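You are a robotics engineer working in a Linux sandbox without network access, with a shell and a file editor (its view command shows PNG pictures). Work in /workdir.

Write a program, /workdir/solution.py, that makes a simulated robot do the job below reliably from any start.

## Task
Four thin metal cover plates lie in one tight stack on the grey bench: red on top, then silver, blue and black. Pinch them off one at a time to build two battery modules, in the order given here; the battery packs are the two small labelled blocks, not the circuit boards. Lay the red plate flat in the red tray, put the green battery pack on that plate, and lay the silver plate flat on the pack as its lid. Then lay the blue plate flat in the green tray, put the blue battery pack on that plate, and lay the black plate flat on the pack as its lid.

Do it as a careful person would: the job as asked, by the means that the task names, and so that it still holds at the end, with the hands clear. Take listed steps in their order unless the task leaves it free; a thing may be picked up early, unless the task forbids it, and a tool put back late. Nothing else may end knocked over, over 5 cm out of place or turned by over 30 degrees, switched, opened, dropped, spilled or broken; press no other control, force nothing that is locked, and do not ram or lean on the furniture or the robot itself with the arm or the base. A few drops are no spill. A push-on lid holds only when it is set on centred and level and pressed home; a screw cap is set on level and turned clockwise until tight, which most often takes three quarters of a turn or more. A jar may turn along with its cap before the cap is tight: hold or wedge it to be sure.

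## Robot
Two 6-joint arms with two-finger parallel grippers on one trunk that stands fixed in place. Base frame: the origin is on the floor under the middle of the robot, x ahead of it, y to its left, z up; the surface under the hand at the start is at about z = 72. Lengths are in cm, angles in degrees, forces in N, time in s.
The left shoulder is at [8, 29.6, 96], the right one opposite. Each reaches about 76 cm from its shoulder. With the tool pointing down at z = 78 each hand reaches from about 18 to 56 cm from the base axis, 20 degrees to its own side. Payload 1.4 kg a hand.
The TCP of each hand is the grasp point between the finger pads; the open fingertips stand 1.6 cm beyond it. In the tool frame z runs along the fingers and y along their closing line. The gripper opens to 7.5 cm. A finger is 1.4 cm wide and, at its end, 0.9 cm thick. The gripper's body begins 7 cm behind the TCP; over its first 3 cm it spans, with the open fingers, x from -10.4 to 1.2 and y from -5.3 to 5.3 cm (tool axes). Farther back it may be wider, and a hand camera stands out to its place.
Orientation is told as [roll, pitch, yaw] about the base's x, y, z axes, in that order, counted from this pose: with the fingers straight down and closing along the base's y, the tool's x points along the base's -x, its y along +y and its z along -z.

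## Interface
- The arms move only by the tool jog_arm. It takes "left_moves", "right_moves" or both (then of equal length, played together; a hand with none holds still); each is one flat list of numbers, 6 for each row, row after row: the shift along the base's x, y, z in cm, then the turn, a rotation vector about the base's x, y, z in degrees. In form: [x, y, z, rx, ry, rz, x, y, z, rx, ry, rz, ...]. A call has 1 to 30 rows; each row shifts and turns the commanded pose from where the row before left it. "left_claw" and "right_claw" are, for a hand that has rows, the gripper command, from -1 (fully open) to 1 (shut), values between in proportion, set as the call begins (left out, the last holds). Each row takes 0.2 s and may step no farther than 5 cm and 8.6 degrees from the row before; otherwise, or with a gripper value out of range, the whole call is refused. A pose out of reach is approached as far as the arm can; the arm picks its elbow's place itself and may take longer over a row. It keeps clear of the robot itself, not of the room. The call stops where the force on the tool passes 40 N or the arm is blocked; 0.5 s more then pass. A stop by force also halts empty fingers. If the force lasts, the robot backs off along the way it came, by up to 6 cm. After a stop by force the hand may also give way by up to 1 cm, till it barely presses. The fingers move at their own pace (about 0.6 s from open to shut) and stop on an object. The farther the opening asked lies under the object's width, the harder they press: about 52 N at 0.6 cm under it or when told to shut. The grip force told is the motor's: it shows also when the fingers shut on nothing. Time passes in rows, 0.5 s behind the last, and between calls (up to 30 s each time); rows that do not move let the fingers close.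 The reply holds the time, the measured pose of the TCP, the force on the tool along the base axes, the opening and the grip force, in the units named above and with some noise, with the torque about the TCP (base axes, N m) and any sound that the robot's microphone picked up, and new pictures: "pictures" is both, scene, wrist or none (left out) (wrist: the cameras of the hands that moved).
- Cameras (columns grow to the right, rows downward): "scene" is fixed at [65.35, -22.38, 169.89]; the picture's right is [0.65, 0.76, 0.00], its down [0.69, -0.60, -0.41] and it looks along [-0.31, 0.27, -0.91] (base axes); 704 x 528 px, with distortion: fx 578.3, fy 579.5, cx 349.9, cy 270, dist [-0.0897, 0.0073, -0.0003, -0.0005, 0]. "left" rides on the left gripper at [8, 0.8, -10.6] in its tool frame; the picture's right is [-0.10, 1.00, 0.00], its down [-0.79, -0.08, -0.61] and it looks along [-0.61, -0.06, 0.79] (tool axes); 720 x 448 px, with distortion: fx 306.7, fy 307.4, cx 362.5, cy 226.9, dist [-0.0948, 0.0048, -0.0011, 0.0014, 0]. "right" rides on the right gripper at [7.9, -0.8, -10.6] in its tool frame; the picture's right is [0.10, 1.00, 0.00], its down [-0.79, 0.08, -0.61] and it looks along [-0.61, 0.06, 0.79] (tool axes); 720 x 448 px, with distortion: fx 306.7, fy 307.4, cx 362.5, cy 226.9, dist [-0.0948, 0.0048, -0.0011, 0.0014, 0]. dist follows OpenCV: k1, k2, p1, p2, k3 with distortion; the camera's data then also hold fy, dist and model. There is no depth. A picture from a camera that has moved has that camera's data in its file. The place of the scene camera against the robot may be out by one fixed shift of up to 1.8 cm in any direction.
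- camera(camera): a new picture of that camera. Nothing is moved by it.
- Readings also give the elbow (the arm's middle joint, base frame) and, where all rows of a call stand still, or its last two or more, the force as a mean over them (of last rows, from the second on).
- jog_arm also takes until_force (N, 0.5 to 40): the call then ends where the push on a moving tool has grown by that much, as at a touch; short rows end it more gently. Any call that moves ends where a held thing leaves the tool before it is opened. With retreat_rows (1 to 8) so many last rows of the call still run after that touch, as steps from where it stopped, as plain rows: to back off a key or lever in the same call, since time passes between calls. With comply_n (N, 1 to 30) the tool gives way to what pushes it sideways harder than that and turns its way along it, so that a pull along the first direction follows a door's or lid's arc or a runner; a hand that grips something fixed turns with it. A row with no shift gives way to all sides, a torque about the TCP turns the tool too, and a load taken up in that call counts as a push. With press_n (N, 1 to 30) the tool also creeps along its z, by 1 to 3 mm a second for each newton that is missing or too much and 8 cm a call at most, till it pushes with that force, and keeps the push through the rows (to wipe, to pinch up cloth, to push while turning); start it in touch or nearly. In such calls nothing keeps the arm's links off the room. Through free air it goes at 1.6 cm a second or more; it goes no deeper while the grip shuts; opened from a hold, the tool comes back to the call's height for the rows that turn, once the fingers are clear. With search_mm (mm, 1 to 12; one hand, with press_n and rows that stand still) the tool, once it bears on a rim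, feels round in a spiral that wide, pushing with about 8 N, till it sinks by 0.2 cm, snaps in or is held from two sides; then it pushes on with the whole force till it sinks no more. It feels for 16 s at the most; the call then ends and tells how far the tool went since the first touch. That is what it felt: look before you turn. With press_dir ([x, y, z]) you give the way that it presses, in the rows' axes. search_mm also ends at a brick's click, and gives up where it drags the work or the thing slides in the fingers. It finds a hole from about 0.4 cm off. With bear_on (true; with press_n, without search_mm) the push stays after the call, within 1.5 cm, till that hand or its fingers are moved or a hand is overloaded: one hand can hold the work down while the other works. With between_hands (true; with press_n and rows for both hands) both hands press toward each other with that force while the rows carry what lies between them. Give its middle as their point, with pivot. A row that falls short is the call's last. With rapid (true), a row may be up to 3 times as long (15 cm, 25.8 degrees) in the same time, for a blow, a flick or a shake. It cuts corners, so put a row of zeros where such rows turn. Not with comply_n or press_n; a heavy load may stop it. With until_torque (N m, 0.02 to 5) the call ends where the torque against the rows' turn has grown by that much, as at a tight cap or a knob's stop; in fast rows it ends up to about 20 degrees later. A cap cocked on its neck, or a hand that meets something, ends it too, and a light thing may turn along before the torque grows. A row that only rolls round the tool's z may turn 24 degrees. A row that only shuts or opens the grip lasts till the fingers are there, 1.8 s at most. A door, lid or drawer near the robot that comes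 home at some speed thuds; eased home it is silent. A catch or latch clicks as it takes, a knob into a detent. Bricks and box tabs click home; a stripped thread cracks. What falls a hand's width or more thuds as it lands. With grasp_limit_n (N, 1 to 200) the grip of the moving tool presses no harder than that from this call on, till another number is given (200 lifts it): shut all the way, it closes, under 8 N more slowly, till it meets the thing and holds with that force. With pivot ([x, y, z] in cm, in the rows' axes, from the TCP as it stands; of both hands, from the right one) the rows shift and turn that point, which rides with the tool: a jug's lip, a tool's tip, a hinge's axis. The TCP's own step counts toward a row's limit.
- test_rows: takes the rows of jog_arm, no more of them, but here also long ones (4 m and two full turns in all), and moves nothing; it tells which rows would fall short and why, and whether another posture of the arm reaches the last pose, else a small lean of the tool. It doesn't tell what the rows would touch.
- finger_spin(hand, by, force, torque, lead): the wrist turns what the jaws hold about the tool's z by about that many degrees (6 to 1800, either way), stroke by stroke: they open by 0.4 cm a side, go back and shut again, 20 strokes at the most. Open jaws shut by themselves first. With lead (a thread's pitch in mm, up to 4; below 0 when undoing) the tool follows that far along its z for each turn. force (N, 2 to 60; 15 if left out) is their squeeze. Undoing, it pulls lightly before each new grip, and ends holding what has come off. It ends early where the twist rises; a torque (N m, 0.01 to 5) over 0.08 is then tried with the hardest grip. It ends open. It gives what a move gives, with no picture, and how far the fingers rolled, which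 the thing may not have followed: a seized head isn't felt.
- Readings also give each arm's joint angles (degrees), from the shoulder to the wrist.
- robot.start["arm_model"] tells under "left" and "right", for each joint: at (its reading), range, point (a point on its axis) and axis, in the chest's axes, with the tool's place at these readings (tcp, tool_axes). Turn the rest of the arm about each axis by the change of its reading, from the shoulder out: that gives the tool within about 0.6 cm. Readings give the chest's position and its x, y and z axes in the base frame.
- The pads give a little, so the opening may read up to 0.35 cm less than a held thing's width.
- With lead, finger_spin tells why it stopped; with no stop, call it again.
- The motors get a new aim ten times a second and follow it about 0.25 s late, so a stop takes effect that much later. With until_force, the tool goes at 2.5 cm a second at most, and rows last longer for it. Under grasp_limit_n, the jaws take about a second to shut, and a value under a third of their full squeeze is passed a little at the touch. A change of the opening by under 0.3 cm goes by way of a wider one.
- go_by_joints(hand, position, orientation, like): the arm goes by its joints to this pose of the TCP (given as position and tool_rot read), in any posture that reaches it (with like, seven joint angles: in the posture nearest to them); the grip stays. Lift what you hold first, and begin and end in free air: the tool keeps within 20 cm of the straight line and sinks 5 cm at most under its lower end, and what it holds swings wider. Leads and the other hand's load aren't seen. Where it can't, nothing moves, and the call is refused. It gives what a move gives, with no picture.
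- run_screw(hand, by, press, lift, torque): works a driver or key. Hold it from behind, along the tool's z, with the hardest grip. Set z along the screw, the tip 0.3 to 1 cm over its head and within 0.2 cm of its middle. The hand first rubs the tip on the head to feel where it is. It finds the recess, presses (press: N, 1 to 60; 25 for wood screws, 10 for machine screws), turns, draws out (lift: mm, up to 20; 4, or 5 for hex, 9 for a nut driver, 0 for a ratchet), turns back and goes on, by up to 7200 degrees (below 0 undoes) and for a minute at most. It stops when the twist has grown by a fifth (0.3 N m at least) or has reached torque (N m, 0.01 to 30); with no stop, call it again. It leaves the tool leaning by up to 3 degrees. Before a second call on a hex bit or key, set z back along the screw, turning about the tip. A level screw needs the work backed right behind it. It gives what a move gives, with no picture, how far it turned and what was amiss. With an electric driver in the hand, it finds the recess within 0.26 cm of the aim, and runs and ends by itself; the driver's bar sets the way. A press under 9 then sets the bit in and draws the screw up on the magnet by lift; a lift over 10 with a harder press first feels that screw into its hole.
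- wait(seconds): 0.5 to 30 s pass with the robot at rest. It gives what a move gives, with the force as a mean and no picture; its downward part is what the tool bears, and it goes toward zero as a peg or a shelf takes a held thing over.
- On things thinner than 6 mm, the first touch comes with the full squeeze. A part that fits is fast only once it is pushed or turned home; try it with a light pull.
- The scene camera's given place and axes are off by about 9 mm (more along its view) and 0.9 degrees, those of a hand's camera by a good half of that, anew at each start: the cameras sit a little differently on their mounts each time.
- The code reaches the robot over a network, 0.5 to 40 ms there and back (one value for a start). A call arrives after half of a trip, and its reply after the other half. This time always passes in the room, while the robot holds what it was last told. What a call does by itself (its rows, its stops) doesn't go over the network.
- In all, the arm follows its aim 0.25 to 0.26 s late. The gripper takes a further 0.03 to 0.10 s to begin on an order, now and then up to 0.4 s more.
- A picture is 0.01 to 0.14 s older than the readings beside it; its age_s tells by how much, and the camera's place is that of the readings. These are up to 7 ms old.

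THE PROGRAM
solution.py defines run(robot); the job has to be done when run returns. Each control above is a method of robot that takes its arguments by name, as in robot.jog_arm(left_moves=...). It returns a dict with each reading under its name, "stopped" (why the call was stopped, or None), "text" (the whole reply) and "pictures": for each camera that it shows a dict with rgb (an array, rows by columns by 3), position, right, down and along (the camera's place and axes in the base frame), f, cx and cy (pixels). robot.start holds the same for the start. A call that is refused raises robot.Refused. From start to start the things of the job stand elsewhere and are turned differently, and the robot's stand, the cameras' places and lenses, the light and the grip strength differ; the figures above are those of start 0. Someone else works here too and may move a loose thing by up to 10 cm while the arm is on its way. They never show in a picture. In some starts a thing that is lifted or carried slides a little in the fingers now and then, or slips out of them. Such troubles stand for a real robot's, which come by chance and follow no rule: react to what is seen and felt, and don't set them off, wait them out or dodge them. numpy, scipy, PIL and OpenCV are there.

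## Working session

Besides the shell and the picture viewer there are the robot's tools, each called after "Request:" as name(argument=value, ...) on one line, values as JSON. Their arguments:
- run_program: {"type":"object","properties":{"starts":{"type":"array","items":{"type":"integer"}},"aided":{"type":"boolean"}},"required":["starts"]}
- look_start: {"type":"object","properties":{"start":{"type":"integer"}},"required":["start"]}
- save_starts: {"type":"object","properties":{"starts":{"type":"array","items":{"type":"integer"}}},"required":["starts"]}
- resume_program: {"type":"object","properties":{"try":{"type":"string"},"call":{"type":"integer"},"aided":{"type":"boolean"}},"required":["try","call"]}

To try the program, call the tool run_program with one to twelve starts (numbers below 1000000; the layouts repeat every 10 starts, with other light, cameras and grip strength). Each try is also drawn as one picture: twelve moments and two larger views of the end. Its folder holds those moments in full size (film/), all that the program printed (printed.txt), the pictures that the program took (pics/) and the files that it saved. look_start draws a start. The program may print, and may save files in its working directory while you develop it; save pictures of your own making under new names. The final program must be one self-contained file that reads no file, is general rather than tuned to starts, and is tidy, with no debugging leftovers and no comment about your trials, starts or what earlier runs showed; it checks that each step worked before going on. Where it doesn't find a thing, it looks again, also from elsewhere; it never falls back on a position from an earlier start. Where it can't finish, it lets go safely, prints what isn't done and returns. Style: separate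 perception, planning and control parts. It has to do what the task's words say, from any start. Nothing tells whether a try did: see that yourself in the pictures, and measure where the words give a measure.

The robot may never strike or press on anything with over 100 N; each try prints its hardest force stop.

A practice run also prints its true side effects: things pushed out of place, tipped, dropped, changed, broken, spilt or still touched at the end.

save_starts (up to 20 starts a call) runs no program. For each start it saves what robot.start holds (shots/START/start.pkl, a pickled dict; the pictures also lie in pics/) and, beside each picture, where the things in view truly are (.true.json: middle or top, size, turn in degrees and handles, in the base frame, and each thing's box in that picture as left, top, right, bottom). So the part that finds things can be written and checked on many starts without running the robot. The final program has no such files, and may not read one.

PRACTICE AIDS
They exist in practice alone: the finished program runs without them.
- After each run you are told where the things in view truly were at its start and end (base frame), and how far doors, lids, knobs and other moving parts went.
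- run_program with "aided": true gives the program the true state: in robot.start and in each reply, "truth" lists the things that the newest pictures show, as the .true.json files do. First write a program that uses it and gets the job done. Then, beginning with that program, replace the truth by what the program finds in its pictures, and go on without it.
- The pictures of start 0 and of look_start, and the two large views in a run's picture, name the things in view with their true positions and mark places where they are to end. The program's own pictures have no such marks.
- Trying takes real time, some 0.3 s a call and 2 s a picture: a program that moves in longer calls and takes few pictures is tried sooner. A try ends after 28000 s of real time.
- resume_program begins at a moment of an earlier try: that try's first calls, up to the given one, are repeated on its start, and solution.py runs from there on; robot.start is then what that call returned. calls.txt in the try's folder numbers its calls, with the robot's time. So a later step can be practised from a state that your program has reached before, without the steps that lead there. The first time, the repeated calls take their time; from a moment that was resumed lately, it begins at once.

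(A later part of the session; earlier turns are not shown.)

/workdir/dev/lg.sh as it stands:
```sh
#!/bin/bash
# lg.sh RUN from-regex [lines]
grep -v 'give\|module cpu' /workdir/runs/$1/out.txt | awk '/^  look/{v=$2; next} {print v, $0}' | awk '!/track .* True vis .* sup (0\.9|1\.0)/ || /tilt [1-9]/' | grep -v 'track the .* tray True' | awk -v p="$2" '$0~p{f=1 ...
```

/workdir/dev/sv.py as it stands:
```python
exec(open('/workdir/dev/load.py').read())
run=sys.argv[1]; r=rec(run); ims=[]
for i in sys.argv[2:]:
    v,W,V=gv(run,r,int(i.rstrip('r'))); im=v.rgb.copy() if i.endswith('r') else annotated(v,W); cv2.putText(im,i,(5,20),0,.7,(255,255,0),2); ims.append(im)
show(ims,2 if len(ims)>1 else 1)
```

```bash
cd /workdir && cat /tmp/i0.txt /tmp/i1.txt | sort -n | grep '<<<'; cat /tmp/i0.txt /tmp/i1.txt | wc -l; dev/lg.sh 020_start44 'FORCED' 130
```

```text
2 0.85/2.7 1.00/2.6 MISS(0.46) 0.96/2.8 1.05/2.7 <<<
3 MISS(0.50) 0.90/2.2 MISS(0.60) 1.00/2.4 1.05/2.6 <<<
4 1.00/1.5 1.00/1.2 0.64/1.7 0.97/1.6 1.05/1.2 <<<
5 1.00/1.8 1.00/1.9 0.95/1.9 0.71/2.0 1.05/1.8 <<<
9 1.00/2.5 0.69/2.3 0.99/2.5 1.00/2.5 1.05/2.2 <<<
11 0.70/2.4 0.80/2.5 1.00/1.8 1.00/1.8 0.84/2.4 <<<
12 0.92/1.1 1.00/1.1 0.74/1.2 0.95/1.5 1.05/1.2 <<<
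13 MISS(0.60) 0.72/1.8 0.79/2.7 0.99/2.6 1.05/1.5 <<<
14 0.73/0.8 0.81/0.7 1.00/0.6 1.00/0.6 1.05/0.7 <<<
17 0.88/1.4 MISS(0.13) MISS(0.39) 1.00/1.3 1.05/1.2 <<<
18 1.00/0.2 1.00/0.3 MISS(0.41) 0.94/0.1 1.05/0.4 <<<
19 1.00/1.2 0.67/1.3 0.99/1.2 1.00/1.0 1.05/1.1 <<<
100 1.00/1.8 0.70/1.7 MISS(0.41) 1.00/1.5 0.78/2.1 <<<
101 0.76/0.9 0.73/1.2 1.00/1.3 1.00/1.3 1.05/1.4 <<<
103 0.84/1.0 MISS(0.55) 0.96/1.0 0.96/1.1 1.05/1.4 <<<
104 0.90/0.5 MISS(-) MISS(0.54) 0.94/0.9 1.05/0.8 <<<
105 0.71/3.5 MISS(0.60) 0.76/3.7 MISS(0.17) 1.05/3.1 <<<
106 1.00/1.8 0.95/1.5 MISS(0.39) 0.99/1.4 1.05/1.2 <<<
107 0.92/1.7 1.00/1.8 MISS(0.53) 0.99/1.9 1.05/1.7 <<<
108 0.69/0.4 0.92/0.5 0.78/0.6 0.99/0.6 1.05/0.6 <<<
110 1.00/0.9 0.63/0.7 MISS(0.45) 0.81/0.8 1.05/0.5 <<<
114 0.93/2.3 0.69/2.0 1.00/2.1 1.00/2.1 1.05/2.0 <<<
115 1.00/2.0 1.00/2.1 MISS(0.53) 0.99/2.2 1.05/2.2 <<<
116 0.82/0.3 0.76/0.4 1.00/0.2 0.99/0.5 0.62/29.4 <<<
117 0.97/1.0 MISS(0.09) MISS(0.41) 0.99/1.6 1.05/0.8 <<<
118 0.91/1.2 1.00/1.3 0.90/1.0 MISS(0.38) 1.05/1.3 <<<
119 1.00/1.0 0.68/1.2 1.00/1.1 1.00/1.4 1.05/1.3 <<<
121 0.72/1.5 0.80/1.2 1.00/1.0 0.99/1.3 1.05/1.7 <<<
123 MISS(0.54) 0.90/1.1 1.00/1.2 MISS(0.56) 1.05/0.9 <<<
125 0.95/1.8 0.73/1.7 0.99/2.2 0.97/2.1 1.05/1.4 <<<
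129 1.00/2.3 MISS(0.14) 0.93/2.3 1.00/2.3 0.78/2.6 <<<
131 0.67/2.3 0.82/2.1 1.00/1.9 1.00/1.7 1.05/1.8 <<<
133 1.00/1.8 1.00/1.6 MISS(0.39) 0.97/1.6 1.05/1.4 <<<
134 1.00/1.5 MISS(0.41) 0.93/1.5 1.00/1.5 1.05/1.6 <<<
135 0.64/3.0 MISS(0.57) 0.81/2.9 0.88/2.9 1.05/2.9 <<<
136 MISS(0.54) 0.75/2.7 0.94/2.9 0.96/2.7 1.05/2.6 <<<
138 0.79/3.2 0.95/3.1 0.71/3.4 0.74/3.2 1.05/3.1 <<<
142 1.00/1.2 0.63/1.3 0.99/1.4 0.99/1.4 1.05/1.4 <<<
143 0.67/0.9 MISS(0.59) 0.99/0.9 0.98/0.7 1.05/0.8 <<<
144 1.00/4.2 1.00/3.7 1.00/3.8 1.00/3.4 1.05/3.4 <<<
145 0.87/0.7 MISS(-) 0.97/0.5 0.97/0.6 1.05/1.1 <<<
147 0.75/3.4 0.74/3.3 0.76/3.2 0.99/3.1 0.93/3.1 <<<
148 0.65/1.4 0.74/1.3 MISS(0.56) 0.97/1.1 1.05/1.2 <<<
150 1.00/2.4 MISS(-) 0.91/2.0 0.76/2.1 1.05/2.5 <<<
152 1.00/2.0 0.70/1.7 1.00/1.7 1.00/2.0 1.05/1.7 <<<
154 0.85/3.0 0.79/3.0 1.00/3.5 1.00/3.5 1.05/3.0 <<<
155 1.00/1.7 1.00/1.9 0.84/1.8 MISS(0.61) 1.05/1.9 <<<
159 0.65/1.6 MISS(-) 0.95/1.6 0.99/1.7 1.05/1.8 <<<
162 0.90/3.9 1.00/3.2 0.72/3.5 0.82/3.6 1.05/3.1 <<<
163 0.85/2.0 0.64/2.0 0.99/2.3 0.97/1.9 1.05/1.9 <<<
164 1.00/2.0 0.63/1.9 1.00/2.1 0.99/2.0 0.86/1.7 <<<
165 1.00/1.1 1.00/1.2 0.72/1.4 0.99/1.4 1.05/1.0 <<<
166 0.74/0.4 1.00/0.3 MISS(0.58) 0.99/0.2 1.05/0.6 <<<
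167 1.00/3.4 1.00/3.2 MISS(0.47) MISS(0.60) 1.05/3.2 <<<
169 0.84/0.1 MISS(0.55) 0.78/0.3 1.00/0.3 1.05/0.4 <<<
89
v20 FORCED DROP of the green pack at n98 [-3.31 -7.15  0.    0.    0.    0.79]
v20   let go n98 t184 [  -3.29   -7.12    4.4    -0.41    0.41 -179.07]
v20  FIND the green pack n99 [35.05 54.05 -4.75 14.25]
v21     seek the green pack SIDE True cpu 8.7 merit 0.88 vis 0.98 at [47.46  4.53 72.  ] err [ 0.47  0.33 -0.  ] yaw -83 tilt 0/90
v22 ASIDE the green pack False
v23   spare cpu 0.9 [57.    3.   72.8  35.18 35.18 84.92]
v23  TAKE the green pack n106 t209 left deep risk 0.9 strain 0.1 [ 0.11  0.    2.5  -6.99 -7.99 -0.49]
v24     track the green pack True vis 0.93 sup 0.88 sur 1 err [ 0.5   0.23 -0.01] yaw -84 tilt 0/90
v25     track the green pack True vis 0.93 sup 0.89 sur 2 err [ 0.52  0.25 -0.01] yaw -84 tilt 0/90
v25   clasp True n113 t224 [-0.24  0.06 -0.16  0.08  0.36  0.24] 2.13 34.7
v25 TIP OVER n115 [57.    3.   72.8  35.18 35.18 84.92]
v25   let go n120 t236 [ -6.52 -17.82   1.98  15.19  64.36 155.96]
v25  FIND the green pack n122 [51.11 60.11 -1.39  7.61]
v26     seek the green pack  True cpu 1.7 merit 0.99 vis 1.00 at [55.75  3.23 72.  ] err [0.43 0.24 0.  ] yaw 1 tilt 0/0
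v28  TAKE the green pack n130 t254 left deep risk 1.4 strain 0.3 [  0.23   0.     0.95   6.95 -15.98   0.98]
v30   clasp True n137 t265 [-0.   -0.08 -0.09  0.08  0.07 -0.06] 3.82 55.4
v30    STOP 139 stopped in row 9 (left hand): the held thing left the tool; the commanded pose is now the measured one
v30 the left arm stopped: stopped in row 9 (left hand): the held thing left the tool; the commanded pose is now the measured one
v30   let go n139 t269 [ -6.71 -17.95   4.86  24.44   7.95 166.88]
v30  FIND the green pack n140 [46.26 65.26 -6.57 12.43]
v31     seek the green pack  True cpu 1.9 merit 0.98 vis 1.00 at [55.34  3.54 72.  ] err [ 0.31  0.31 -0.  ] yaw 0 tilt 0/0
v33  TAKE the green pack n151 t307 right deep risk 2.2 strain 0.5 [ -0.36   0.     1.    37.06 -10.66 174.33]
v35   clasp True n160 t324 [-0.24 -0.07 -0.1  -0.25  0.14  0.27] 3.82 55.2
v35 FORCED DROP of the green pack at n164 [-5.14 -5.36  0.    0.    0.   -5.07]
v35   let go n164 t331 [ -5.66  -5.22   3.88  -0.33 -22.91  -5.14]
v35  FIND the green pack n165 [33.51 52.51 -7.36 11.64]
v36     seek the green pack SIDE True cpu 16.4 merit 0.71 vis 0.95 at [40.91  1.28 72.4 ] err [0.41 0.17 0.  ] yaw -62 tilt 0/90
v37     track the green pack True vis 0.99 sup 0.76 sur 1 err [0.36 0.1  0.01] yaw -62 tilt 0/90
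v37     track the red plate False vis 0.41 sup 0.58 sur 3 err [ 0.83  0.05 -0.01] yaw 4 tilt 0/0
v37     seek the red plate  True cpu 3.6 merit 0.66 vis 0.82 at [41.23  8.41 74.55] err [4.41 0.98 2.5 ] yaw -1 tilt 46/0
v37 ASIDE the green pack False
v38   spare cpu 0.5 [54.   0.  72.8 45.   0.   0. ]
v38  TAKE the green pack n173 t374 right deep risk 0.0 strain 0.0 [0.  0.  2.2 0.  0.  0. ]
v39     track the green pack True vis 1.00 sup 0.89 sur 1 err [0.26 0.09 0.01] yaw -62 tilt 0/90
v40   clasp True n181 t391 [-0.14 -0.04 -0.41  0.15  0.48  0.35] 2.12 35.0
v40 TIP OVER n183 [54.   0.  72.8 45.   0.   0. ]
v40   let go n188 t404 [-10.72 -15.44   1.65  33.58 -38.18 -92.3 ]
v40  FIND the green pack n191 [49.36 58.36 -5.89  3.11]
v41     seek the green pack  True cpu 1.2 merit 1.00 vis 1.00 at [54.08 -2.05 72.  ] err [0.39 0.26 0.  ] yaw 0 tilt 0/0
v43   dragplan cpu 2.4 ('left', array([  0.38,   1.2 ,   0.2 ,  43.98,  28.06, -91.87]))
v43 DRAG the red plate n200 [40.69  8.05 74.93] tilt 46 to [37.4   9.25 72.4 ]
v44     track the red plate False vis 0.75 sup 0.34 sur 6 err [4.41 1.07 2.5 ] yaw -1 tilt 46/0
v44     seek the red plate  True cpu 1.4 merit 1.00 vis 1.00 at [36.51  7.08 72.4 ] err [ 0.3   0.08 -0.  ] yaw 0 tilt 0/0
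v44 the red plate is not where it was
v44  FIND the red plate n203 [32.5  40.5   3.08 11.08]
v45     seek the red plate  True cpu 1.3 merit 0.97 vis 0.90 at [36.59  7.14 72.4 ] err [ 0.39  0.15 -0.  ] yaw 0 tilt 0/0
v47   dragplan cpu 48.4 ('right', array([  0.8 ,   0.62,   2.2 ,  -0.04,   0.  , -29.07]))
v47 DRAG the green pack n210 [54.11 -2.19 72.  ] tilt 0 to [52.96 -1.23 72.  ]
v49  FIND the green pack n221 [48.96 56.96 -5.23  2.77]
v50     seek the green pack  True cpu 1.9 merit 1.00 vis 1.00 at [53.52 -1.64 72.  ] err [0.52 0.06 0.  ] yaw 0 tilt 0/0
v51     track the green tray False vis 0.49 sup 0.51 sur 1 err [0.49 0.14 0.08] yaw 0 tilt 0/0
v51     seek the green tray  False cpu 0.2 merit 0.55 vis 0.50 at [ 42.46 -14.04  72.  ] 
v52  TAKE the green pack n230 t528 left deep risk 2.2 strain 0.0 [ -0.36   0.     1.    37.06 -10.66 174.33]
v54   clasp True n237 t541 [-0.19  0.19 -0.1  -0.04  0.26  0.09] 3.87 55.5
v54 FORCED DROP of the green pack at n241 [ 7.18  7.19  0.    0.    0.   43.8 ]
v54   let go n241 t549 [   7.05    7.11    4.66  -28.36  -11.27 -133.67]
v54  FIND the green tray n242 [ 31.49  53.49 -23.85  -1.85]
v55     seek the green tray  True cpu 0.7 merit 0.86 vis 0.61 at [ 42.32 -12.7   72.  ] err [0.32 0.3  0.05] yaw 0 tilt 0/0
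v56  FIND the green pack n248 [20.   38.48  3.43 22.43]
v57     seek the green pack  False cpu 2.6  
v58     seek the green pack  False cpu 0.5  
v59     seek the green pack  False cpu 3.2  
v60     seek the green pack  False cpu 2.0  
v61     seek the green pack  False cpu 3.4  
v62     seek the green pack  False cpu 2.4  
v63     seek the green pack  False cpu 1.5  
v64     seek the green pack  False cpu 0.4  
v65     seek the green pack  False cpu 12.9 merit 0.61 vis 0.82 at [ 58.06 -22.57  72.  ] 
v66     seek the green pack  False cpu 12.7 merit 0.57 vis 0.72 at [37.66 -7.6  74.51] 
v67     seek the green pack  False cpu 15.0 merit 0.57 vis 0.68 at [ 51.19 -12.01  72.4 ] 
v68     seek the green pack  False cpu 11.7 merit 0.58 vis 0.72 at [ 33.53 -13.39  72.4 ] 
v69     seek the green pack  False cpu 3.9  
v70     seek the green pack  False cpu 13.5 merit 0.59 vis 0.79 at [ 52.4  -23.78  72.  ] 
v71     seek the green pack  False cpu 19.6 merit 0.57 vis 0.77 at [ 59.03 -24.16  72.  ] 
v72     seek the green pack  False cpu 12.2 merit 0.59 vis 0.79 at [ 50.08 -11.89  72.4 ] 
v73     seek the green pack  False cpu 17.8 merit 0.57 vis 0.72 at [47.78 -2.95 72.  ] 
v74     seek the green pack  False cpu 11.1 merit 0.59 vis 0.71 at [44.03 -7.34 74.54] 
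v75     seek the green pack  False cpu 8.8 merit 0.61 vis 0.73 at [33.45 -1.97 74.51] 
v76     seek the green pack  False cpu 15.3 merit 0.58 vis 0.71 at [48.04 -7.84 72.4 ] 
v77     seek the green pack  False cpu 15.4 merit 0.60 vis 0.71 at [47.65 -3.34 72.  ] 
v78     seek the green pack  False cpu 11.0 merit 0.61 vis 0.73 at [47.84 -8.28 72.4 ] 
v79     seek the green pack  False cpu 2.9  
v80     seek the green pack  False cpu 9.0 merit 0.59 vis 0.73 at [ 52.34 -17.72  74.53] 
v81     seek the green pack  False cpu 3.4  
v82     seek the green pack  False cpu 10.5 merit 0.59 vis 0.73 at [ 32.42 -17.16  74.49] 
v83     seek the green pack  False cpu 3.9  
v84     seek the green pack  False cpu 13.5 merit 0.60 vis 0.74 at [ 59.34 -25.44  72.  ] 
v85     seek the green pack  False cpu 10.3 merit 0.29 vis 0.85 at [70.16 38.6  72.  ] 
v86     seek the green pack  False cpu 9.5 merit 0.57 vis 0.68 at [ 34.73 -20.09  74.5 ] 
v87     seek the green pack  False cpu 3.8  
v88     seek the green pack  False cpu 18.5 merit 0.60 vis 0.86 at [ 54.27 -27.82  72.  ] 
v89     seek the green pack  False cpu 10.6 merit 0.53 vis 0.76 at [76.65 49.41 72.  ] 
v90     seek the green pack  False cpu 14.9 merit 0.59 vis 0.85 at [ 53.34 -29.59  72.  ] 
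v91     seek the green pack  False cpu 14.7 merit 0.61 vis 0.84 at [ 55.24 -30.24  72.  ] 
v92     seek the green pack  False cpu 3.8  
v93     seek the green pack  False cpu 4.3  
v94     seek the green pack  False cpu 14.0 merit 0.55 vis 0.69 at [ 52.06 -27.38  72.  ] 
v95     seek the green pack  False cpu 17.2 merit 0.60 vis 0.86 at [ 54.34 -29.46  72.  ] 
v96     seek the green pack  False cpu 3.0  
v97     seek the green pack  False cpu 7.9 merit 0.40 vis 0.84 at [80.56 41.14 72.  ] 
v98     seek the green pack  False cpu 12.5 merit 0.55 vis 0.59 at [ 34.08 -21.41  72.  ] 
v99     seek the green pack  False cpu 3.4  
v100     seek the green pack  False cpu 18.5 merit 0.60 vis 0.87 at [ 54.28 -29.33  72.  ] 
v101     seek the green pack  False cpu 7.8 merit 0.26 vis 0.47 at [71.11 35.65 72.  ] 
v102     seek the green pack  False cpu 10.5 merit 0.57 vis 0.73 at [ 36.41 -17.52  72.4 ] 
v103     seek the green pack  False cpu 10.9 merit 0.61 vis 0.78 at [ 54.95 -22.89  72.  ] 
v104     seek the green pack  False cpu 15.9 merit 0.50 vis 0.53 at [49.72 -7.54 74.54] 
v105     seek the green pack  False cpu 4.1  
v106     seek the green pack  False cpu 13.5 merit 0.59 vis 0.71 at [ 52.01 -22.94  72.  ] 
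v107     seek the green pack  False cpu 14.5 merit 0.56 vis 0.86 at [ 53.96 -25.32  72.  ] 
v108     seek the green pack  False cpu 11.1 merit 0.57 vis 0.71 at [48.   -7.25 74.54] 
v109     seek the green pack  False cpu 11.4 merit 0.57 vis 0.64 at [50.35 -7.21 74.54] 
v110     seek the green pack  False cpu 10.5 merit 0.59 vis 0.72 at [32.97 -6.69 74.51] 
v111     seek the green pack  False cpu 11.2 merit 0.59 vis 0.73 at [31.24 -7.57 72.  ] 
v112     seek the green pack  False cpu 16.6 merit 0.59 vis 0.85 at [ 53.47 -24.81  72.  ] 
v113     seek the green pack  False cpu 16.0 merit 0.58 vis 0.66 at [49.79 -7.51 74.54] 
v114     seek the green pack  False cpu 15.6 merit 0.59 vis 0.69 at [ 50.94 -14.12  72.4 ] 
v115     seek the green pack  False cpu 3.9  
v116     seek the green pack  False cpu 15.9 merit 0.60 vis 0.77 at [ 59.89 -24.58  72.  ] 
v117     seek the green pack  False cpu 9.4 merit 0.27 vis 0.45 at [69.31 40.23 72.  ] 
v118     seek the green pack  False cpu 15.9 merit 0.60 vis 0.70 at [ 50.17 -11.66  72.4 ] 
v119     seek the green pack  False cpu 4.2  
v120     seek the green pack  False cpu 17.7 merit 0.60 vis 0.76 at [ 59.41 -24.52  72.  ] 
v121     seek the green pack  False cpu 5.0 merit 0.37 vis 0.80 at [78.08 41.24 72.  ] 
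v122     seek the green pack  False cpu 8.8 merit 0.60 vis 0.70 at [ 49.33 -14.18  72.4 ] 
v123     seek the green pack  False cpu 4.0  
v124     seek the green pack  False cpu 13.9 merit 0.59 vis 0.76 at [ 59.46 -24.04  72.  ] 
v125     seek the green pack  False cpu 4.4  
v126     seek the green pack  False cpu 10.2 merit 0.52 vis 0.58 at [ 56.42 -31.71  72.  ] 
v127     seek the green pack  False cpu 2.4  
```

```bash
cd /workdir && dev/lg.sh 020_start47 'FORCED' 175
```

```text
v20 FORCED DROP of the green pack at n92 [-7.66  5.77  0.    0.    0.    8.63]
v20   let go n92 t180 [   5.13   -5.02    4.73  -10.56   -2.58 -155.95]
v20  FIND the green pack n93 [32.6  51.6   4.99 23.99]
v21     seek the green pack  True cpu 2.0 merit 1.00 vis 1.00 at [41.91 14.67 74.5 ] err [ 0.43 -0.03 -0.  ] yaw 0 tilt 0/0
v23  TAKE the green pack n101 t193 left deep risk 0.2 strain 0.0 [ -0.11   0.     0.65  12.56  -0.   179.56]
v25   clasp True n108 t204 [-0.07  0.05  0.26  0.05  0.2  -0.2 ] 3.69 46.1
v25 FORCED DROP of the green pack at n112 [ -6.3    5.33   0.     0.     0.   -17.81]
v25   let go n112 t210 [  3.69  -5.05   4.7   11.9   -0.14 176.91]
v25  FIND the green pack n113 [33.99 52.99  4.63 23.63]
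v26     seek the green pack  True cpu 2.0 merit 0.97 vis 0.96 at [44.76 11.46 72.55] err [ 0.36 -0.09  0.15] yaw -1 tilt 3/0
v27     track the green pack True vis 1.00 sup 0.88 sur 11 err [ 0.66 -0.07  0.15] yaw -1 tilt 3/0
v27     track the red plate False  err [ 0.45  1.35 -0.02] yaw -11 tilt 0/0
v27     seek the red plate  True cpu 1.3 merit 0.93 vis 0.85 at [48.13  6.41 72.4 ] err [0.83 0.01 0.  ] yaw 0 tilt 0/0
v28   dragplan cpu 0.6 ('left', array([   0.27,    0.62,    2.2 ,    0.36,   -3.53, -136.29]))
v28 DRAG the green pack n120 [45.08 11.48 72.55] tilt 3 to [46.49 11.99 72.4 ]
v29     track the green pack True vis 0.75 sup 0.83 sur 13 err [ 0.45 -0.13  0.15] yaw -1 tilt 3/0
v30     track the green pack True vis 0.72 sup 0.82 sur 2 err [ 0.37 -0.16  0.14] yaw -1 tilt 3/0
v30  FIND the green pack n131 [42.49 50.49  7.99 15.99]
v31     seek the green pack  True cpu 1.4 merit 1.00 vis 1.00 at [46.37 11.93 72.4 ] err [0.38 0.15 0.  ] yaw 0 tilt 0/0
v32     track the red plate False vis 0.45 sup 0.56 sur 0 err [0.87 0.01 0.  ] yaw 0 tilt 0/0
v32     seek the red plate  False cpu 2.3 merit 0.46 vis 1.00 at [55.6  12.53 74.55] 
v33   dragplan cpu 0.4 ('left', array([   2.13,    0.62,    2.2 ,   -0.04,   -0.1 , -166.95]))
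v33 DRAG the green pack n138 [46.35 11.9  72.4 ] tilt 0 to [47.85 11.9  72.4 ]
v34     track the green pack True vis 0.56 sup 0.83 sur 2 err [0.3  0.06 0.  ] yaw -0 tilt 0/0
v35     track the green pack True vis 0.52 sup 0.77 sur 0 err [0.28 0.07 0.  ] yaw -0 tilt 0/0
v35  FIND the green pack n149 [43.85 51.85  7.9  15.9 ]
v36     seek the green pack  True cpu 1.9 merit 1.00 vis 1.00 at [47.95 11.77 72.4 ] err [0.46 0.09 0.  ] yaw -1 tilt 0/0
v37     track the red plate False vis 0.33 sup 0.57 sur 0 err [0.86 0.03 0.  ] yaw 0 tilt 0/0
v37     seek the red plate  False cpu 3.6 merit 0.47 vis 0.89 at [55.6  12.43 74.56] 
v38   dragplan cpu 1.3 ('left', array([-2.13,  0.37,  2.2 , -0.05,  0.06, 72.9 ]))
v38 DRAG the green pack n156 [47.91 11.71 72.4 ] tilt 0 to [46.5  12.22 72.4 ]
v40     track the green pack True vis 0.74 sup 0.82 sur 3 err [ 0.5   0.07 -0.01] yaw -1 tilt 0/0
v40  FIND the green pack n168 [42.5  50.5   8.22 16.22]
v41     seek the green pack  True cpu 1.8 merit 1.00 vis 1.00 at [46.71 12.32 72.4 ] err [0.42 0.13 0.  ] yaw 0 tilt 0/0
v42     track the red plate False vis 0.38 sup 0.55 sur 1 err [0.89 0.02 0.  ] yaw 0 tilt 0/0
v42     seek the red plate  False cpu 3.0 merit 0.46 vis 1.00 at [55.62 12.65 74.56] 
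v43   dragplan cpu 1.4 ('left', array([   2.13,   -0.37,    2.2 ,   -0.07,   -0.05, -107.15]))
v43 DRAG the green pack n176 [46.71 12.32 72.4 ] tilt 0 to [51.41 10.61 72.4 ]
v44     track the green pack True vis 0.85 sup 0.77 sur 7 err [ 0.37  0.06 -0.  ] yaw 0 tilt 0/0
v45     track the green pack True vis 0.78 sup 0.84 sur 4 err [ 0.35  0.03 -0.01] yaw 0 tilt 0/0
v45  FIND the green pack n187 [47.41 55.41  6.61 14.61]
v46     seek the green pack  True cpu 2.1 merit 0.93 vis 1.00 at [51.35 10.58 72.4 ] err [ 0.36 -0.03  0.  ] yaw 0 tilt 0/0
v46     track the red tray False vis 0.30 sup 0.48 sur 2 err [0.37 0.04 0.09] yaw -0 tilt 0/0
v46     seek the red tray  False cpu 0.1  
v47     track the red plate None  err [0.87 0.15 0.  ] yaw 1 tilt 0/0
v47 ASIDE the green pack False
v48   spare cpu 3.1 [42. 21. 72.  0.  0.  0.]
v48  TAKE the green pack n194 t381 left deep risk 3.8 strain 0.0 [ -0.23   0.     0.71  25.05  -0.   178.25]
v49     track the green pack True vis 1.00 sup 0.84 sur 12 err [ 0.49 -0.01 -0.  ] yaw -0 tilt 0/0
v50     track the green pack True vis 1.00 sup 0.87 sur 5 err [ 0.36  0.01 -0.01] yaw -0 tilt 0/0
v50   clasp True n201 t397 [ 0.1   0.06  0.31 -0.11 -0.33 -0.04] 3.72 45.6
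v50   let go n208 t409 [ 0.02 -0.11 -0.   -0.06 -0.03 -0.13]
v51   RESULT the green pack [ -0.04  -0.15  -0.     0.06  -0.01 179.74]
v52   dragplan cpu 3.8 ('left', array([   1.78,   -1.16,    0.2 ,    0.03,   -0.01, -116.27]))
v52 DRAG the red plate n215 [48.2   6.47 72.4 ] tilt 0 to [46.29  8.07 72.4 ]
v53     track the red plate False vis 0.83 sup 0.53 sur 5 err [0.9  0.17 0.  ] yaw 1 tilt 0/0
v53     seek the red plate  True cpu 1.6 merit 0.95 vis 0.84 at [47.62  6.28 72.4 ] err [ 0.32 -0.02 -0.  ] yaw -0 tilt 0/0
v54  FIND the red plate n227 [42.29 50.29  4.07 12.07]
v55     seek the red plate  True cpu 1.3 merit 0.98 vis 0.92 at [46.44  8.13 72.4 ] err [0.44 0.14 0.  ] yaw -0 tilt 0/0
v57  TAKE the green pack n235 t458 left deep risk 0.2 strain 0.0 [ -0.11   0.     0.65  12.56  -0.   179.56]
v59   clasp True n242 t469 [-0.24 -0.05  0.14 -0.03  0.16 -0.3 ] 3.71 46.1
v59 FORCED DROP of the green pack at n246 [-6.74  6.94  0.    0.    0.   31.87]
v59   let go n246 t476 [ 1.63 -5.24  3.33  6.81  8.04 30.75]
v59  FIND the green pack n247 [33.39 52.39  6.26 25.26]
v60     seek the green pack  True cpu 1.5 merit 0.85 vis 0.58 at [40.78 17.96 72.  ] err [ 0.39  0.06 -0.  ] yaw -0 tilt 0/0
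v62   dragplan cpu 2.6 ('left', array([   0.  ,    0.62,    2.2 ,   -0.05,   -0.01, -167.87]))
v62 DRAG the green pack n254 [40.82 18.04 72.  ] tilt 0 to [41.25 20.5  72.  ]
v64  FIND the green pack n265 [37.25 45.25 16.5  24.5 ]
v65     seek the green pack  True cpu 2.0 merit 0.97 vis 0.91 at [41.07 20.5  72.  ] err [ 0.37  0.   -0.  ] yaw -0 tilt 0/0
v67  TAKE the green pack n273 t523 left deep risk 0.2 strain 0.0 [ -0.11   0.     0.65  12.56  -0.   179.56]
v69   clasp True n281 t539 [ 0.05  0.02  0.29 -0.06 -0.16  0.06] 3.72 45.4
v70     track the red plate True vis 0.52 sup 0.78 sur 1 err [0.37 0.12 0.  ] yaw -0 tilt 0/0
v70   let go n289 t552 [-0.12 -0.   -0.05  0.12 -0.02 -0.16]
v71     track the green pack True vis 1.00 sup 0.87 sur 0 err [0.31 0.1  0.  ] yaw -0 tilt 0/0
v71   RESULT the green pack [ 0.17 -0.06  0.   -0.   -0.04 -0.06]
v71 ASIDE the silver plate True
v72   spare cpu 9.4 [33.  6. 72.  0.  0.  0.]
v72  TAKE the silver plate n296 t565 right shallow risk 0.6 strain 0.0 [  0.    0.    0.1   0.    0.  180. ]
v75   felt -0.14 deeper 0.00 [-0.    0.   -0.14 -0.06  0.   -0.  ]
v75   pinch True n317 t603 [-0.02  0.02  0.    0.1  -0.19  0.24] 4.91 22.3
v76   let go n326 t618 [ 0.01 -0.21 -0.   -0.43  0.07  0.04]
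v77   RESULT the silver plate [  0.37  -0.13   0.     0.     0.01 179.93]
v78     track the green pack True vis 1.00 sup 0.85 sur 5 err [ 0.2  -0.03  0.  ] yaw -0 tilt 0/0
v78  TAKE the silver plate n335 t636 left shallow risk 1.0 strain 0.0 [  0.8  -0.    0.1   0.    0.  180. ]
v81   felt -0.31 deeper 0.00 [ 0.    0.   -0.31  0.19 -0.    0.  ]
v81   pinch True n360 t672 [-0.09  0.05 -0.11  0.08 -0.14 -0.08] 4.91 22.4
v81     track the red tray False  err [0.16 0.04 0.11] yaw -0 tilt 0/0
v81     seek the red tray  False cpu 0.1  
v81     track the green tray False  err [0.12 0.04 0.05] yaw -1 tilt 0/0
v81     seek the green tray  False cpu 0.3 merit 0.09 vis 0.47 at [44.86 -4.7  72.  ] 
v82     track the green pack None  err [ 0.2  -0.02  0.  ] yaw -0 tilt 0/0
v82 the green pack is not in its place
v82   let go n373 t693 [-0.   -0.04 -0.04  0.16  0.18 -0.12]
v83   RESULT the silver plate [-0.03 -0.01 -0.   -0.01  0.01  0.32]
v83  FIND the red tray n378 [38.76 60.76 -2.26 19.74]
v84     seek the red tray  True cpu 0.9 merit 0.84 vis 0.55 at [49.9   8.86 72.  ] err [0.29 0.15 0.05] yaw 0 tilt 0/0
v86  TAKE the silver plate n386 t717 left shallow risk 1.0 strain 0.0 [  0.8  -0.    0.1   0.    0.  180. ]
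v88     track the silver plate True vis 1.00 sup 0.87 sur 2 err [ 0.19  0.07 -0.  ] yaw -1 tilt 0/0
v89   felt -0.20 deeper 0.00 [-0.    0.   -0.2   0.24  0.   -0.  ]
v89   pinch True n412 t756 [-0.07  0.04 -0.11  0.04  0.14 -0.16] 4.9 21.5
v89     track the red tray False  err [ 0.42 -0.13  0.07] yaw 0 tilt 0/0
v89     seek the red tray  False cpu 0.1  
v89     track the green tray False  err [0.12 0.04 0.05] yaw -1 tilt 0/0
v89     seek the green tray  False cpu 0.1  
v90     track the green pack None  err [ 0.44  0.06 -0.05] yaw -0 tilt 0/0
v90 the green pack is not in its place
v90    STOP 419 stopped in row 9 (left hand): the arm was blocked; the commanded pose is now the measured one
v90 the left arm stopped: stopped in row 9 (left hand): the arm was blocked; the commanded pose is now the measured one
v90   let go n419 t769 [ 0.52 -0.46  5.54 -2.58 -3.14 -0.28]
v90  FIND the red tray n420 [39.03 61.03 -2.43 19.57]
v91     seek the red tray  True cpu 1.0 merit 0.94 vis 0.82 at [49.93  8.92 72.  ] err [0.33 0.21 0.06] yaw 0 tilt 0/0
v92  FIND the silver plate n425 [23.53 42.53 -4.18 14.82]
v93     seek the silver plate  True cpu 2.1 merit 0.87 vis 0.71 at [26.54 11.11 72.  ] err [0.14 0.11 0.  ] yaw -1 tilt 0/0
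v95  TAKE the silver plate n433 t798 left shallow risk 1.0 strain 0.0 [-0.8  0.   0.1  0.   0.   0. ]
v98   felt -0.26 deeper 0.00 [-0.    0.   -0.26  0.09 -0.   -0.  ]
v98 the left hand does not settle
v99     track the green pack True vis 1.00 sup 0.89 sur 3 err [ 0.36  0.17 -0.06] yaw -0 tilt 0/0
v99  TAKE the silver plate n461 t846 left shallow risk 1.9 strain 0.0 [ 0.25  0.    0.13  0.   -7.    0.  ]
v100     track the silver plate True vis 1.00 sup 0.88 sur 1 err [ 0.25  0.16 -0.  ] yaw -1 tilt 0/0
v101     track the silver plate True vis 1.00 sup 0.89 sur 1 err [ 0.24  0.16 -0.  ] yaw -1 tilt 0/0
v101 the left arm stopped: out of reach
v102   dragplan cpu 1.8 ('left', array([ 1.51,  1.16,  0.2 , -0.01, -0.02, -1.92]))
v102 DRAG the silver plate n473 [26.54 11.06 72.  ] tilt 0 to [30.37 14.28 72.  ]
v104  FIND the silver plate n484 [26.37 34.37 10.28 18.28]
v105     seek the silver plate  True cpu 1.2 merit 0.84 vis 0.78 at [30.74 14.33 72.  ] err [ 0.34  0.04 -0.  ] yaw -1 tilt 0/0
v107  TAKE the silver plate n494 t905 left shallow risk 1.0 strain 0.0 [-0.8  0.   0.1  0.   0.   0. ]
v109     track the silver plate True vis 0.90 sup 0.87 sur 1 err [ 0.32  0.05 -0.  ] yaw -1 tilt 0/0
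v110     track the silver plate False vis 0.89 sup 0.34 sur 1 err [ 0.22  1.15 -0.  ] yaw -1 tilt 0/0
v110     seek the silver plate  True cpu 1.7 merit 0.90 vis 0.85 at [30.85 13.31 72.  ] err [ 0.31  0.13 -0.  ] yaw -1 tilt 0/0
v110   felt -0.18 deeper 0.00 [ 0.   -0.   -0.18 -0.88 -0.   -0.  ]
v110   pinch True n514 t937 [ 0.2   0.27 -0.09  1.05 -1.27  0.16] 4.91 22.3
v110     track the red tray False  err [ 0.3  -0.    0.08] yaw 0 tilt 0/0
v110     seek the red tray  False cpu 0.1  
v111     track the green pack False  err [ 0.35  0.17 -0.06] yaw -0 tilt 0/0
v111     seek the green pack  False cpu 14.9 merit 0.59 vis 0.71 at [45.22 -0.05 74.51] 
v111     track the green pack False  err [ 0.35  0.17 -0.06] yaw -0 tilt 0/0
v112     track the green pack False  err [ 1.25 -2.33 -0.06] yaw -8 tilt 0/5
v112     seek the green pack  True cpu 2.6 merit 0.92 vis 0.89 at [45.48 10.73 72.54] err [ 0.51  0.21 -0.05] yaw -0 tilt 0/5
v112     track the red tray False vis 0.65 sup 0.38 sur 2 err [0.63 0.4  0.08] yaw -1 tilt 0/0
v112     seek the red tray  True cpu 1.2 merit 0.84 vis 0.70 at [49.82  8.03 72.  ] err [ 0.53 -0.27  0.06] yaw -0 tilt 0/0
v113     track the green pack False  err [2.18 6.1  0.02] yaw 2 tilt 1/3
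v113     seek the green pack  False cpu 17.8 merit 0.49 vis 0.57 at [40.39 -0.6  72.  ] 
v113     track the green pack False  err [2.18 6.1  0.02] yaw 2 tilt 1/3
v113 the green pack is not where it was
v113   let go n535 t1006 [ 0.72  0.77  0.04  1.61 -1.75 -0.21]
v114     track the silver plate True vis 1.00 sup 0.86 sur 3 err [ 0.44  0.02 -0.  ] yaw -0 tilt 0/0
v114   RESULT the silver plate [ 0.57  1.27  0.   -0.01 -0.01  0.45]
v114  FIND the green pack n541 [34.37 56.37 -1.   21.  ]
v115     seek the green pack  True cpu 10.9 merit 0.94 vis 1.00 at [43.49  4.26 72.47] err [ 0.28 -0.   -0.03] yaw -0 tilt 2/4
v116     track the green pack True vis 0.68 sup 1.00 sur 0 err [ 0.29  0.04 -0.03] yaw -0 tilt 2/4
v117   dragplan cpu 1.9 ('left', array([   0.21,    0.6 ,    2.2 ,    0.79,    3.25, -150.84]))
v117 DRAG the green pack n551 [43.51  4.29 72.47] tilt 2 to [44.12  7.74 72.53]
v118     track the green pack None  err [ 0.31  0.05 -0.03] yaw -0 tilt 2/4
v119     track the green pack None  err [ 0.31  0.05 -0.03] yaw -0 tilt 2/4
v119  FIND the green pack n561 [40.12 48.12  3.74 11.74]
v120     seek the green pack  True cpu 2.8 merit 0.95 vis 0.85 at [45.5   7.08 72.52] err [ 0.21  0.08 -0.08] yaw -1 tilt 0/0
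v121     track the red plate False  err [-0.54 -1.58 -0.09] yaw -1 tilt 0/0
v121     seek the red plate  False cpu 3.4 merit 0.46 vis 0.66 at [46.83 11.58 72.4 ] 
v122     track the red plate False  err [-0.55 -1.58 -0.09] yaw -1 tilt 0/0
v122     seek the red plate  True cpu 3.6 merit 0.81 vis 0.50 at [46.67  9.17 72.4 ] err [ 0.18 -0.02 -0.  ] yaw -1 tilt 0/0
v122 the red plate is not where it was
v122  FIND the red plate n569 [42.68 50.68  5.18 13.18]
v123     seek the red plate  True cpu 3.6 merit 0.85 vis 0.59 at [46.95  9.24 72.4 ] err [0.45 0.03 0.  ] yaw -0 tilt 0/0
v125  TAKE the green pack n577 t1114 left deep risk 0.9 strain 0.0 [ -0.11   0.     0.9   12.5  -10.93 178.74]
v126     track the green pack True vis 1.00 sup 0.87 sur 1 err [ 0.17 -0.02 -0.08] yaw -1 tilt 0/0
v127     track the green pack True vis 0.96 sup 0.82 sur 1 err [ 0.15 -0.01 -0.08] yaw -1 tilt 0/0
v127   clasp True n594 t1154 [ 0.15  0.22 -0.6   0.43 -0.8   0.09] 3.86 57.1
v128     track the red plate True vis 0.43 sup 0.72 sur 3 err [-0.68  0.05 -0.  ] yaw -1 tilt 0/0
v128   let go n604 t1171 [ 0.56  0.96  0.19  2.03 -2.62 -0.29]
v129     track the green pack True vis 1.00 sup 0.80 sur 4 err [ 0.03  0.19 -0.  ] yaw -0 tilt 0/0
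v129   RESULT the green pack [   1.17    1.09    0.     -0.03    0.04 -179.94]
v130   dragplan cpu 2.7 ('left', array([  -0.27,   -0.62,    2.2 ,    0.01,    0.01, -117.55]))
v130 DRAG the green pack n614 [48.03 10.29 72.6 ] tilt 0 to [47.28  8.99 72.6 ]
v131     track the green pack False  err [-0.46 -2.41  0.1 ] yaw -3 tilt 0/4
v131     seek the green pack  True cpu 10.0 merit 0.73 vis 0.77 at [48.64 12.05 72.77] err [ 0.19 -0.49  0.26] yaw -0 tilt 8/4
```

```bash
cd /workdir && python3 dev/sv.py 020_start47 80 81 82 90 && cat dev/t7.py && python3 dev/t7.py 020_start47 358-378 410-422 | cut -c1-220
```

```text
exec(open('/workdir/dev/load.py').read())
r=rec(sys.argv[1])
for a in sys.argv[2:]:
    a,b=map(int,a.split('-'))
    for i in range(a,b+1):
        n,k,o=r['log'][i-1]
        if n=='camera': print(i,'cam'); continue
        s='left' if 'left_moves' in k else 'right'
        m=np.reshape(k.get(s+'_moves',[]),(-1,6))
        print(i,s[0],len(m),'cmd',m.sum(0)[:3],k.get(s+'_claw','') and '%.2f'%k[s+'_claw'],o[s+'_position'],o[s+'_tool_rot'],o[s+'_contact_force'],o[s+'_opening'])
    print()
358 cam
359 l 10 cmd [-0.36 -0.43 -2.07]  [32.43, 7.05, 74.01] [2.8, 5.5, -0.7] [1.5, 0.2, 0.0] 6.19
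360 l 1 cmd [0. 0. 0.] -0.25 [32.48, 7.01, 73.99] [2.7, 5.5, -0.7] [-0.6, 0.9, 1.2] 4.91
361 l 3 cmd [ 0.56 -0.41  1.07]  [32.63, 6.91, 74.17] [2.3, 5.2, -0.6] [1.3, 0.2, -2.1] 4.91
362 l 9 cmd [-0.16  0.26  3.92]  [32.38, 7.17, 78.03] [2.6, 5.5, -0.8] [-0.1, -0.8, -2.8] 4.91
363 l 3 cmd [ 0.19 -0.14  0.46]  [32.64, 6.98, 78.55] [2.4, 5.2, -0.7] [2.5, -0.2, -2.1] 4.91
364 l 5 cmd [-0.53  0.38  0.76]  [32.2, 7.29, 79.39] [2.9, 5.8, -0.8] [1.2, -0.6, -2.9] 4.91
365 l 10 cmd [14.13  1.79 -1.46]  [46.25, 8.79, 77.53] [1.4, 6.6, -5.8] [13.4, -6.1, -2.0] 4.91
366 cam
367 l 3 cmd [-0.01  0.01 -0.04]  [46.19, 8.93, 77.7] [1.4, 6.5, -6.0] [2.5, -0.7, -2.3] 4.91
368 l 6 cmd [-0.4  -0.12  0.95]  [46.1, 8.86, 78.86] [1.5, 7.1, -6.0] [8.7, -2.8, -0.7] 4.91
369 l 10 cmd [-13.55  -1.69  -0.97]  [32.39, 7.2, 78.41] [1.9, 4.6, -0.8] [-4.2, 4.3, 0.1] 4.91
370 l 11 cmd [-0.54  0.09 -4.12]  [32.02, 7.26, 74.63] [2.9, 6.2, -0.8] [-4.5, 4.0, 2.1] 4.91
371 l 5 cmd [ 0.51 -0.34 -0.69]  [32.44, 6.93, 73.97] [2.4, 5.6, -0.8] [-3.1, 3.1, 1.4] 4.91
372 l 2 cmd [-0.3   0.22 -0.55]  [32.45, 6.95, 73.97] [2.7, 5.9, -0.8] [-2.2, 1.9, 3.6] 4.91
373 l 2 cmd [ 0.45 -0.33  0.83]  [32.49, 6.92, 73.96] [2.6, 5.8, -0.7] [0.2, 1.0, 1.3] 4.91
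374 l 1 cmd [0. 0. 0.] -0.49 [32.58, 6.76, 73.99] [2.1, 5.8, -0.7] [-0.2, 0.8, 0.4] 5.61
375 l 3 cmd [ 0.38 -0.28  0.73]  [32.72, 6.66, 74.19] [2.0, 5.3, -0.6] [2.5, -2.5, -2.2] 5.61
376 l 9 cmd [-0.21  0.17  4.21]  [32.6, 6.82, 78.2] [2.2, 5.7, -0.6] [-0.7, 0.1, -2.3] 5.61
377 l 1 cmd [0. 0. 0.] -1.00 [32.59, 6.88, 78.31] [2.3, 5.8, -0.5] [-0.6, 0.5, -2.0] 7.49
378 cam

410 l 10 cmd [-0.42 -0.46 -2.04]  [32.46, 6.93, 73.98] [2.9, 5.8, -0.5] [-1.5, 1.6, 0.3] 6.18
411 l 10 cmd [ 0.02 -0.01  0.02]  [32.63, 6.83, 73.97] [2.4, 5.4, -0.4] [4.1, -2.2, 0.7] 6.18
412 l 1 cmd [0. 0. 0.] -0.25 [32.49, 6.93, 74.0] [2.7, 5.7, -0.5] [0.1, -0.5, 1.4] 4.9
413 l 3 cmd [ 0.49 -0.36  0.94]  [32.54, 6.92, 74.14] [2.5, 5.6, -0.5] [2.4, -1.9, -2.3] 4.9
414 l 9 cmd [-0.14  0.24  4.02]  [32.51, 7.08, 78.08] [2.6, 5.8, -0.4] [0.2, 0.2, -2.8] 4.9
415 l 10 cmd [14.07  2.16 -0.22]  [46.01, 9.11, 77.15] [2.2, 8.5, -5.2] [13.5, -6.2, -2.3] 4.9
416 cam
417 l 3 cmd [-0.46  0.22 -1.24]  [46.54, 8.91, 77.29] [1.6, 6.7, -5.5] [6.8, -3.5, -0.6] 4.9
418 l 7 cmd [-0.55  0.01  1.92]  [45.72, 9.23, 78.59] [2.5, 9.4, -5.4] [7.4, -3.7, -2.3] 4.9
419 l 9 cmd [-13.45  -2.38  -0.78]  [32.98, 6.61, 79.33] [-0.1, 2.4, -0.7] [-5.8, 5.4, 0.7] 4.9
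420 l 1 cmd [0. 0. 0.] -0.49 [32.45, 7.0, 78.87] [1.0, 4.1, -0.6] [-4.8, 4.5, 0.8] 5.62
421 l 25 cmd [15.93  4.86  7.13]  [48.62, 11.41, 86.3] [-5.0, 1.3, -110.6] [-5.5, 2.3, -0.3] 5.62
422 l 1 cmd [0. 0. 0.] -1.00 [48.66, 11.52, 86.34] [-5.0, 1.3, -110.6] [-5.6, 2.8, 0.6] 7.5
```

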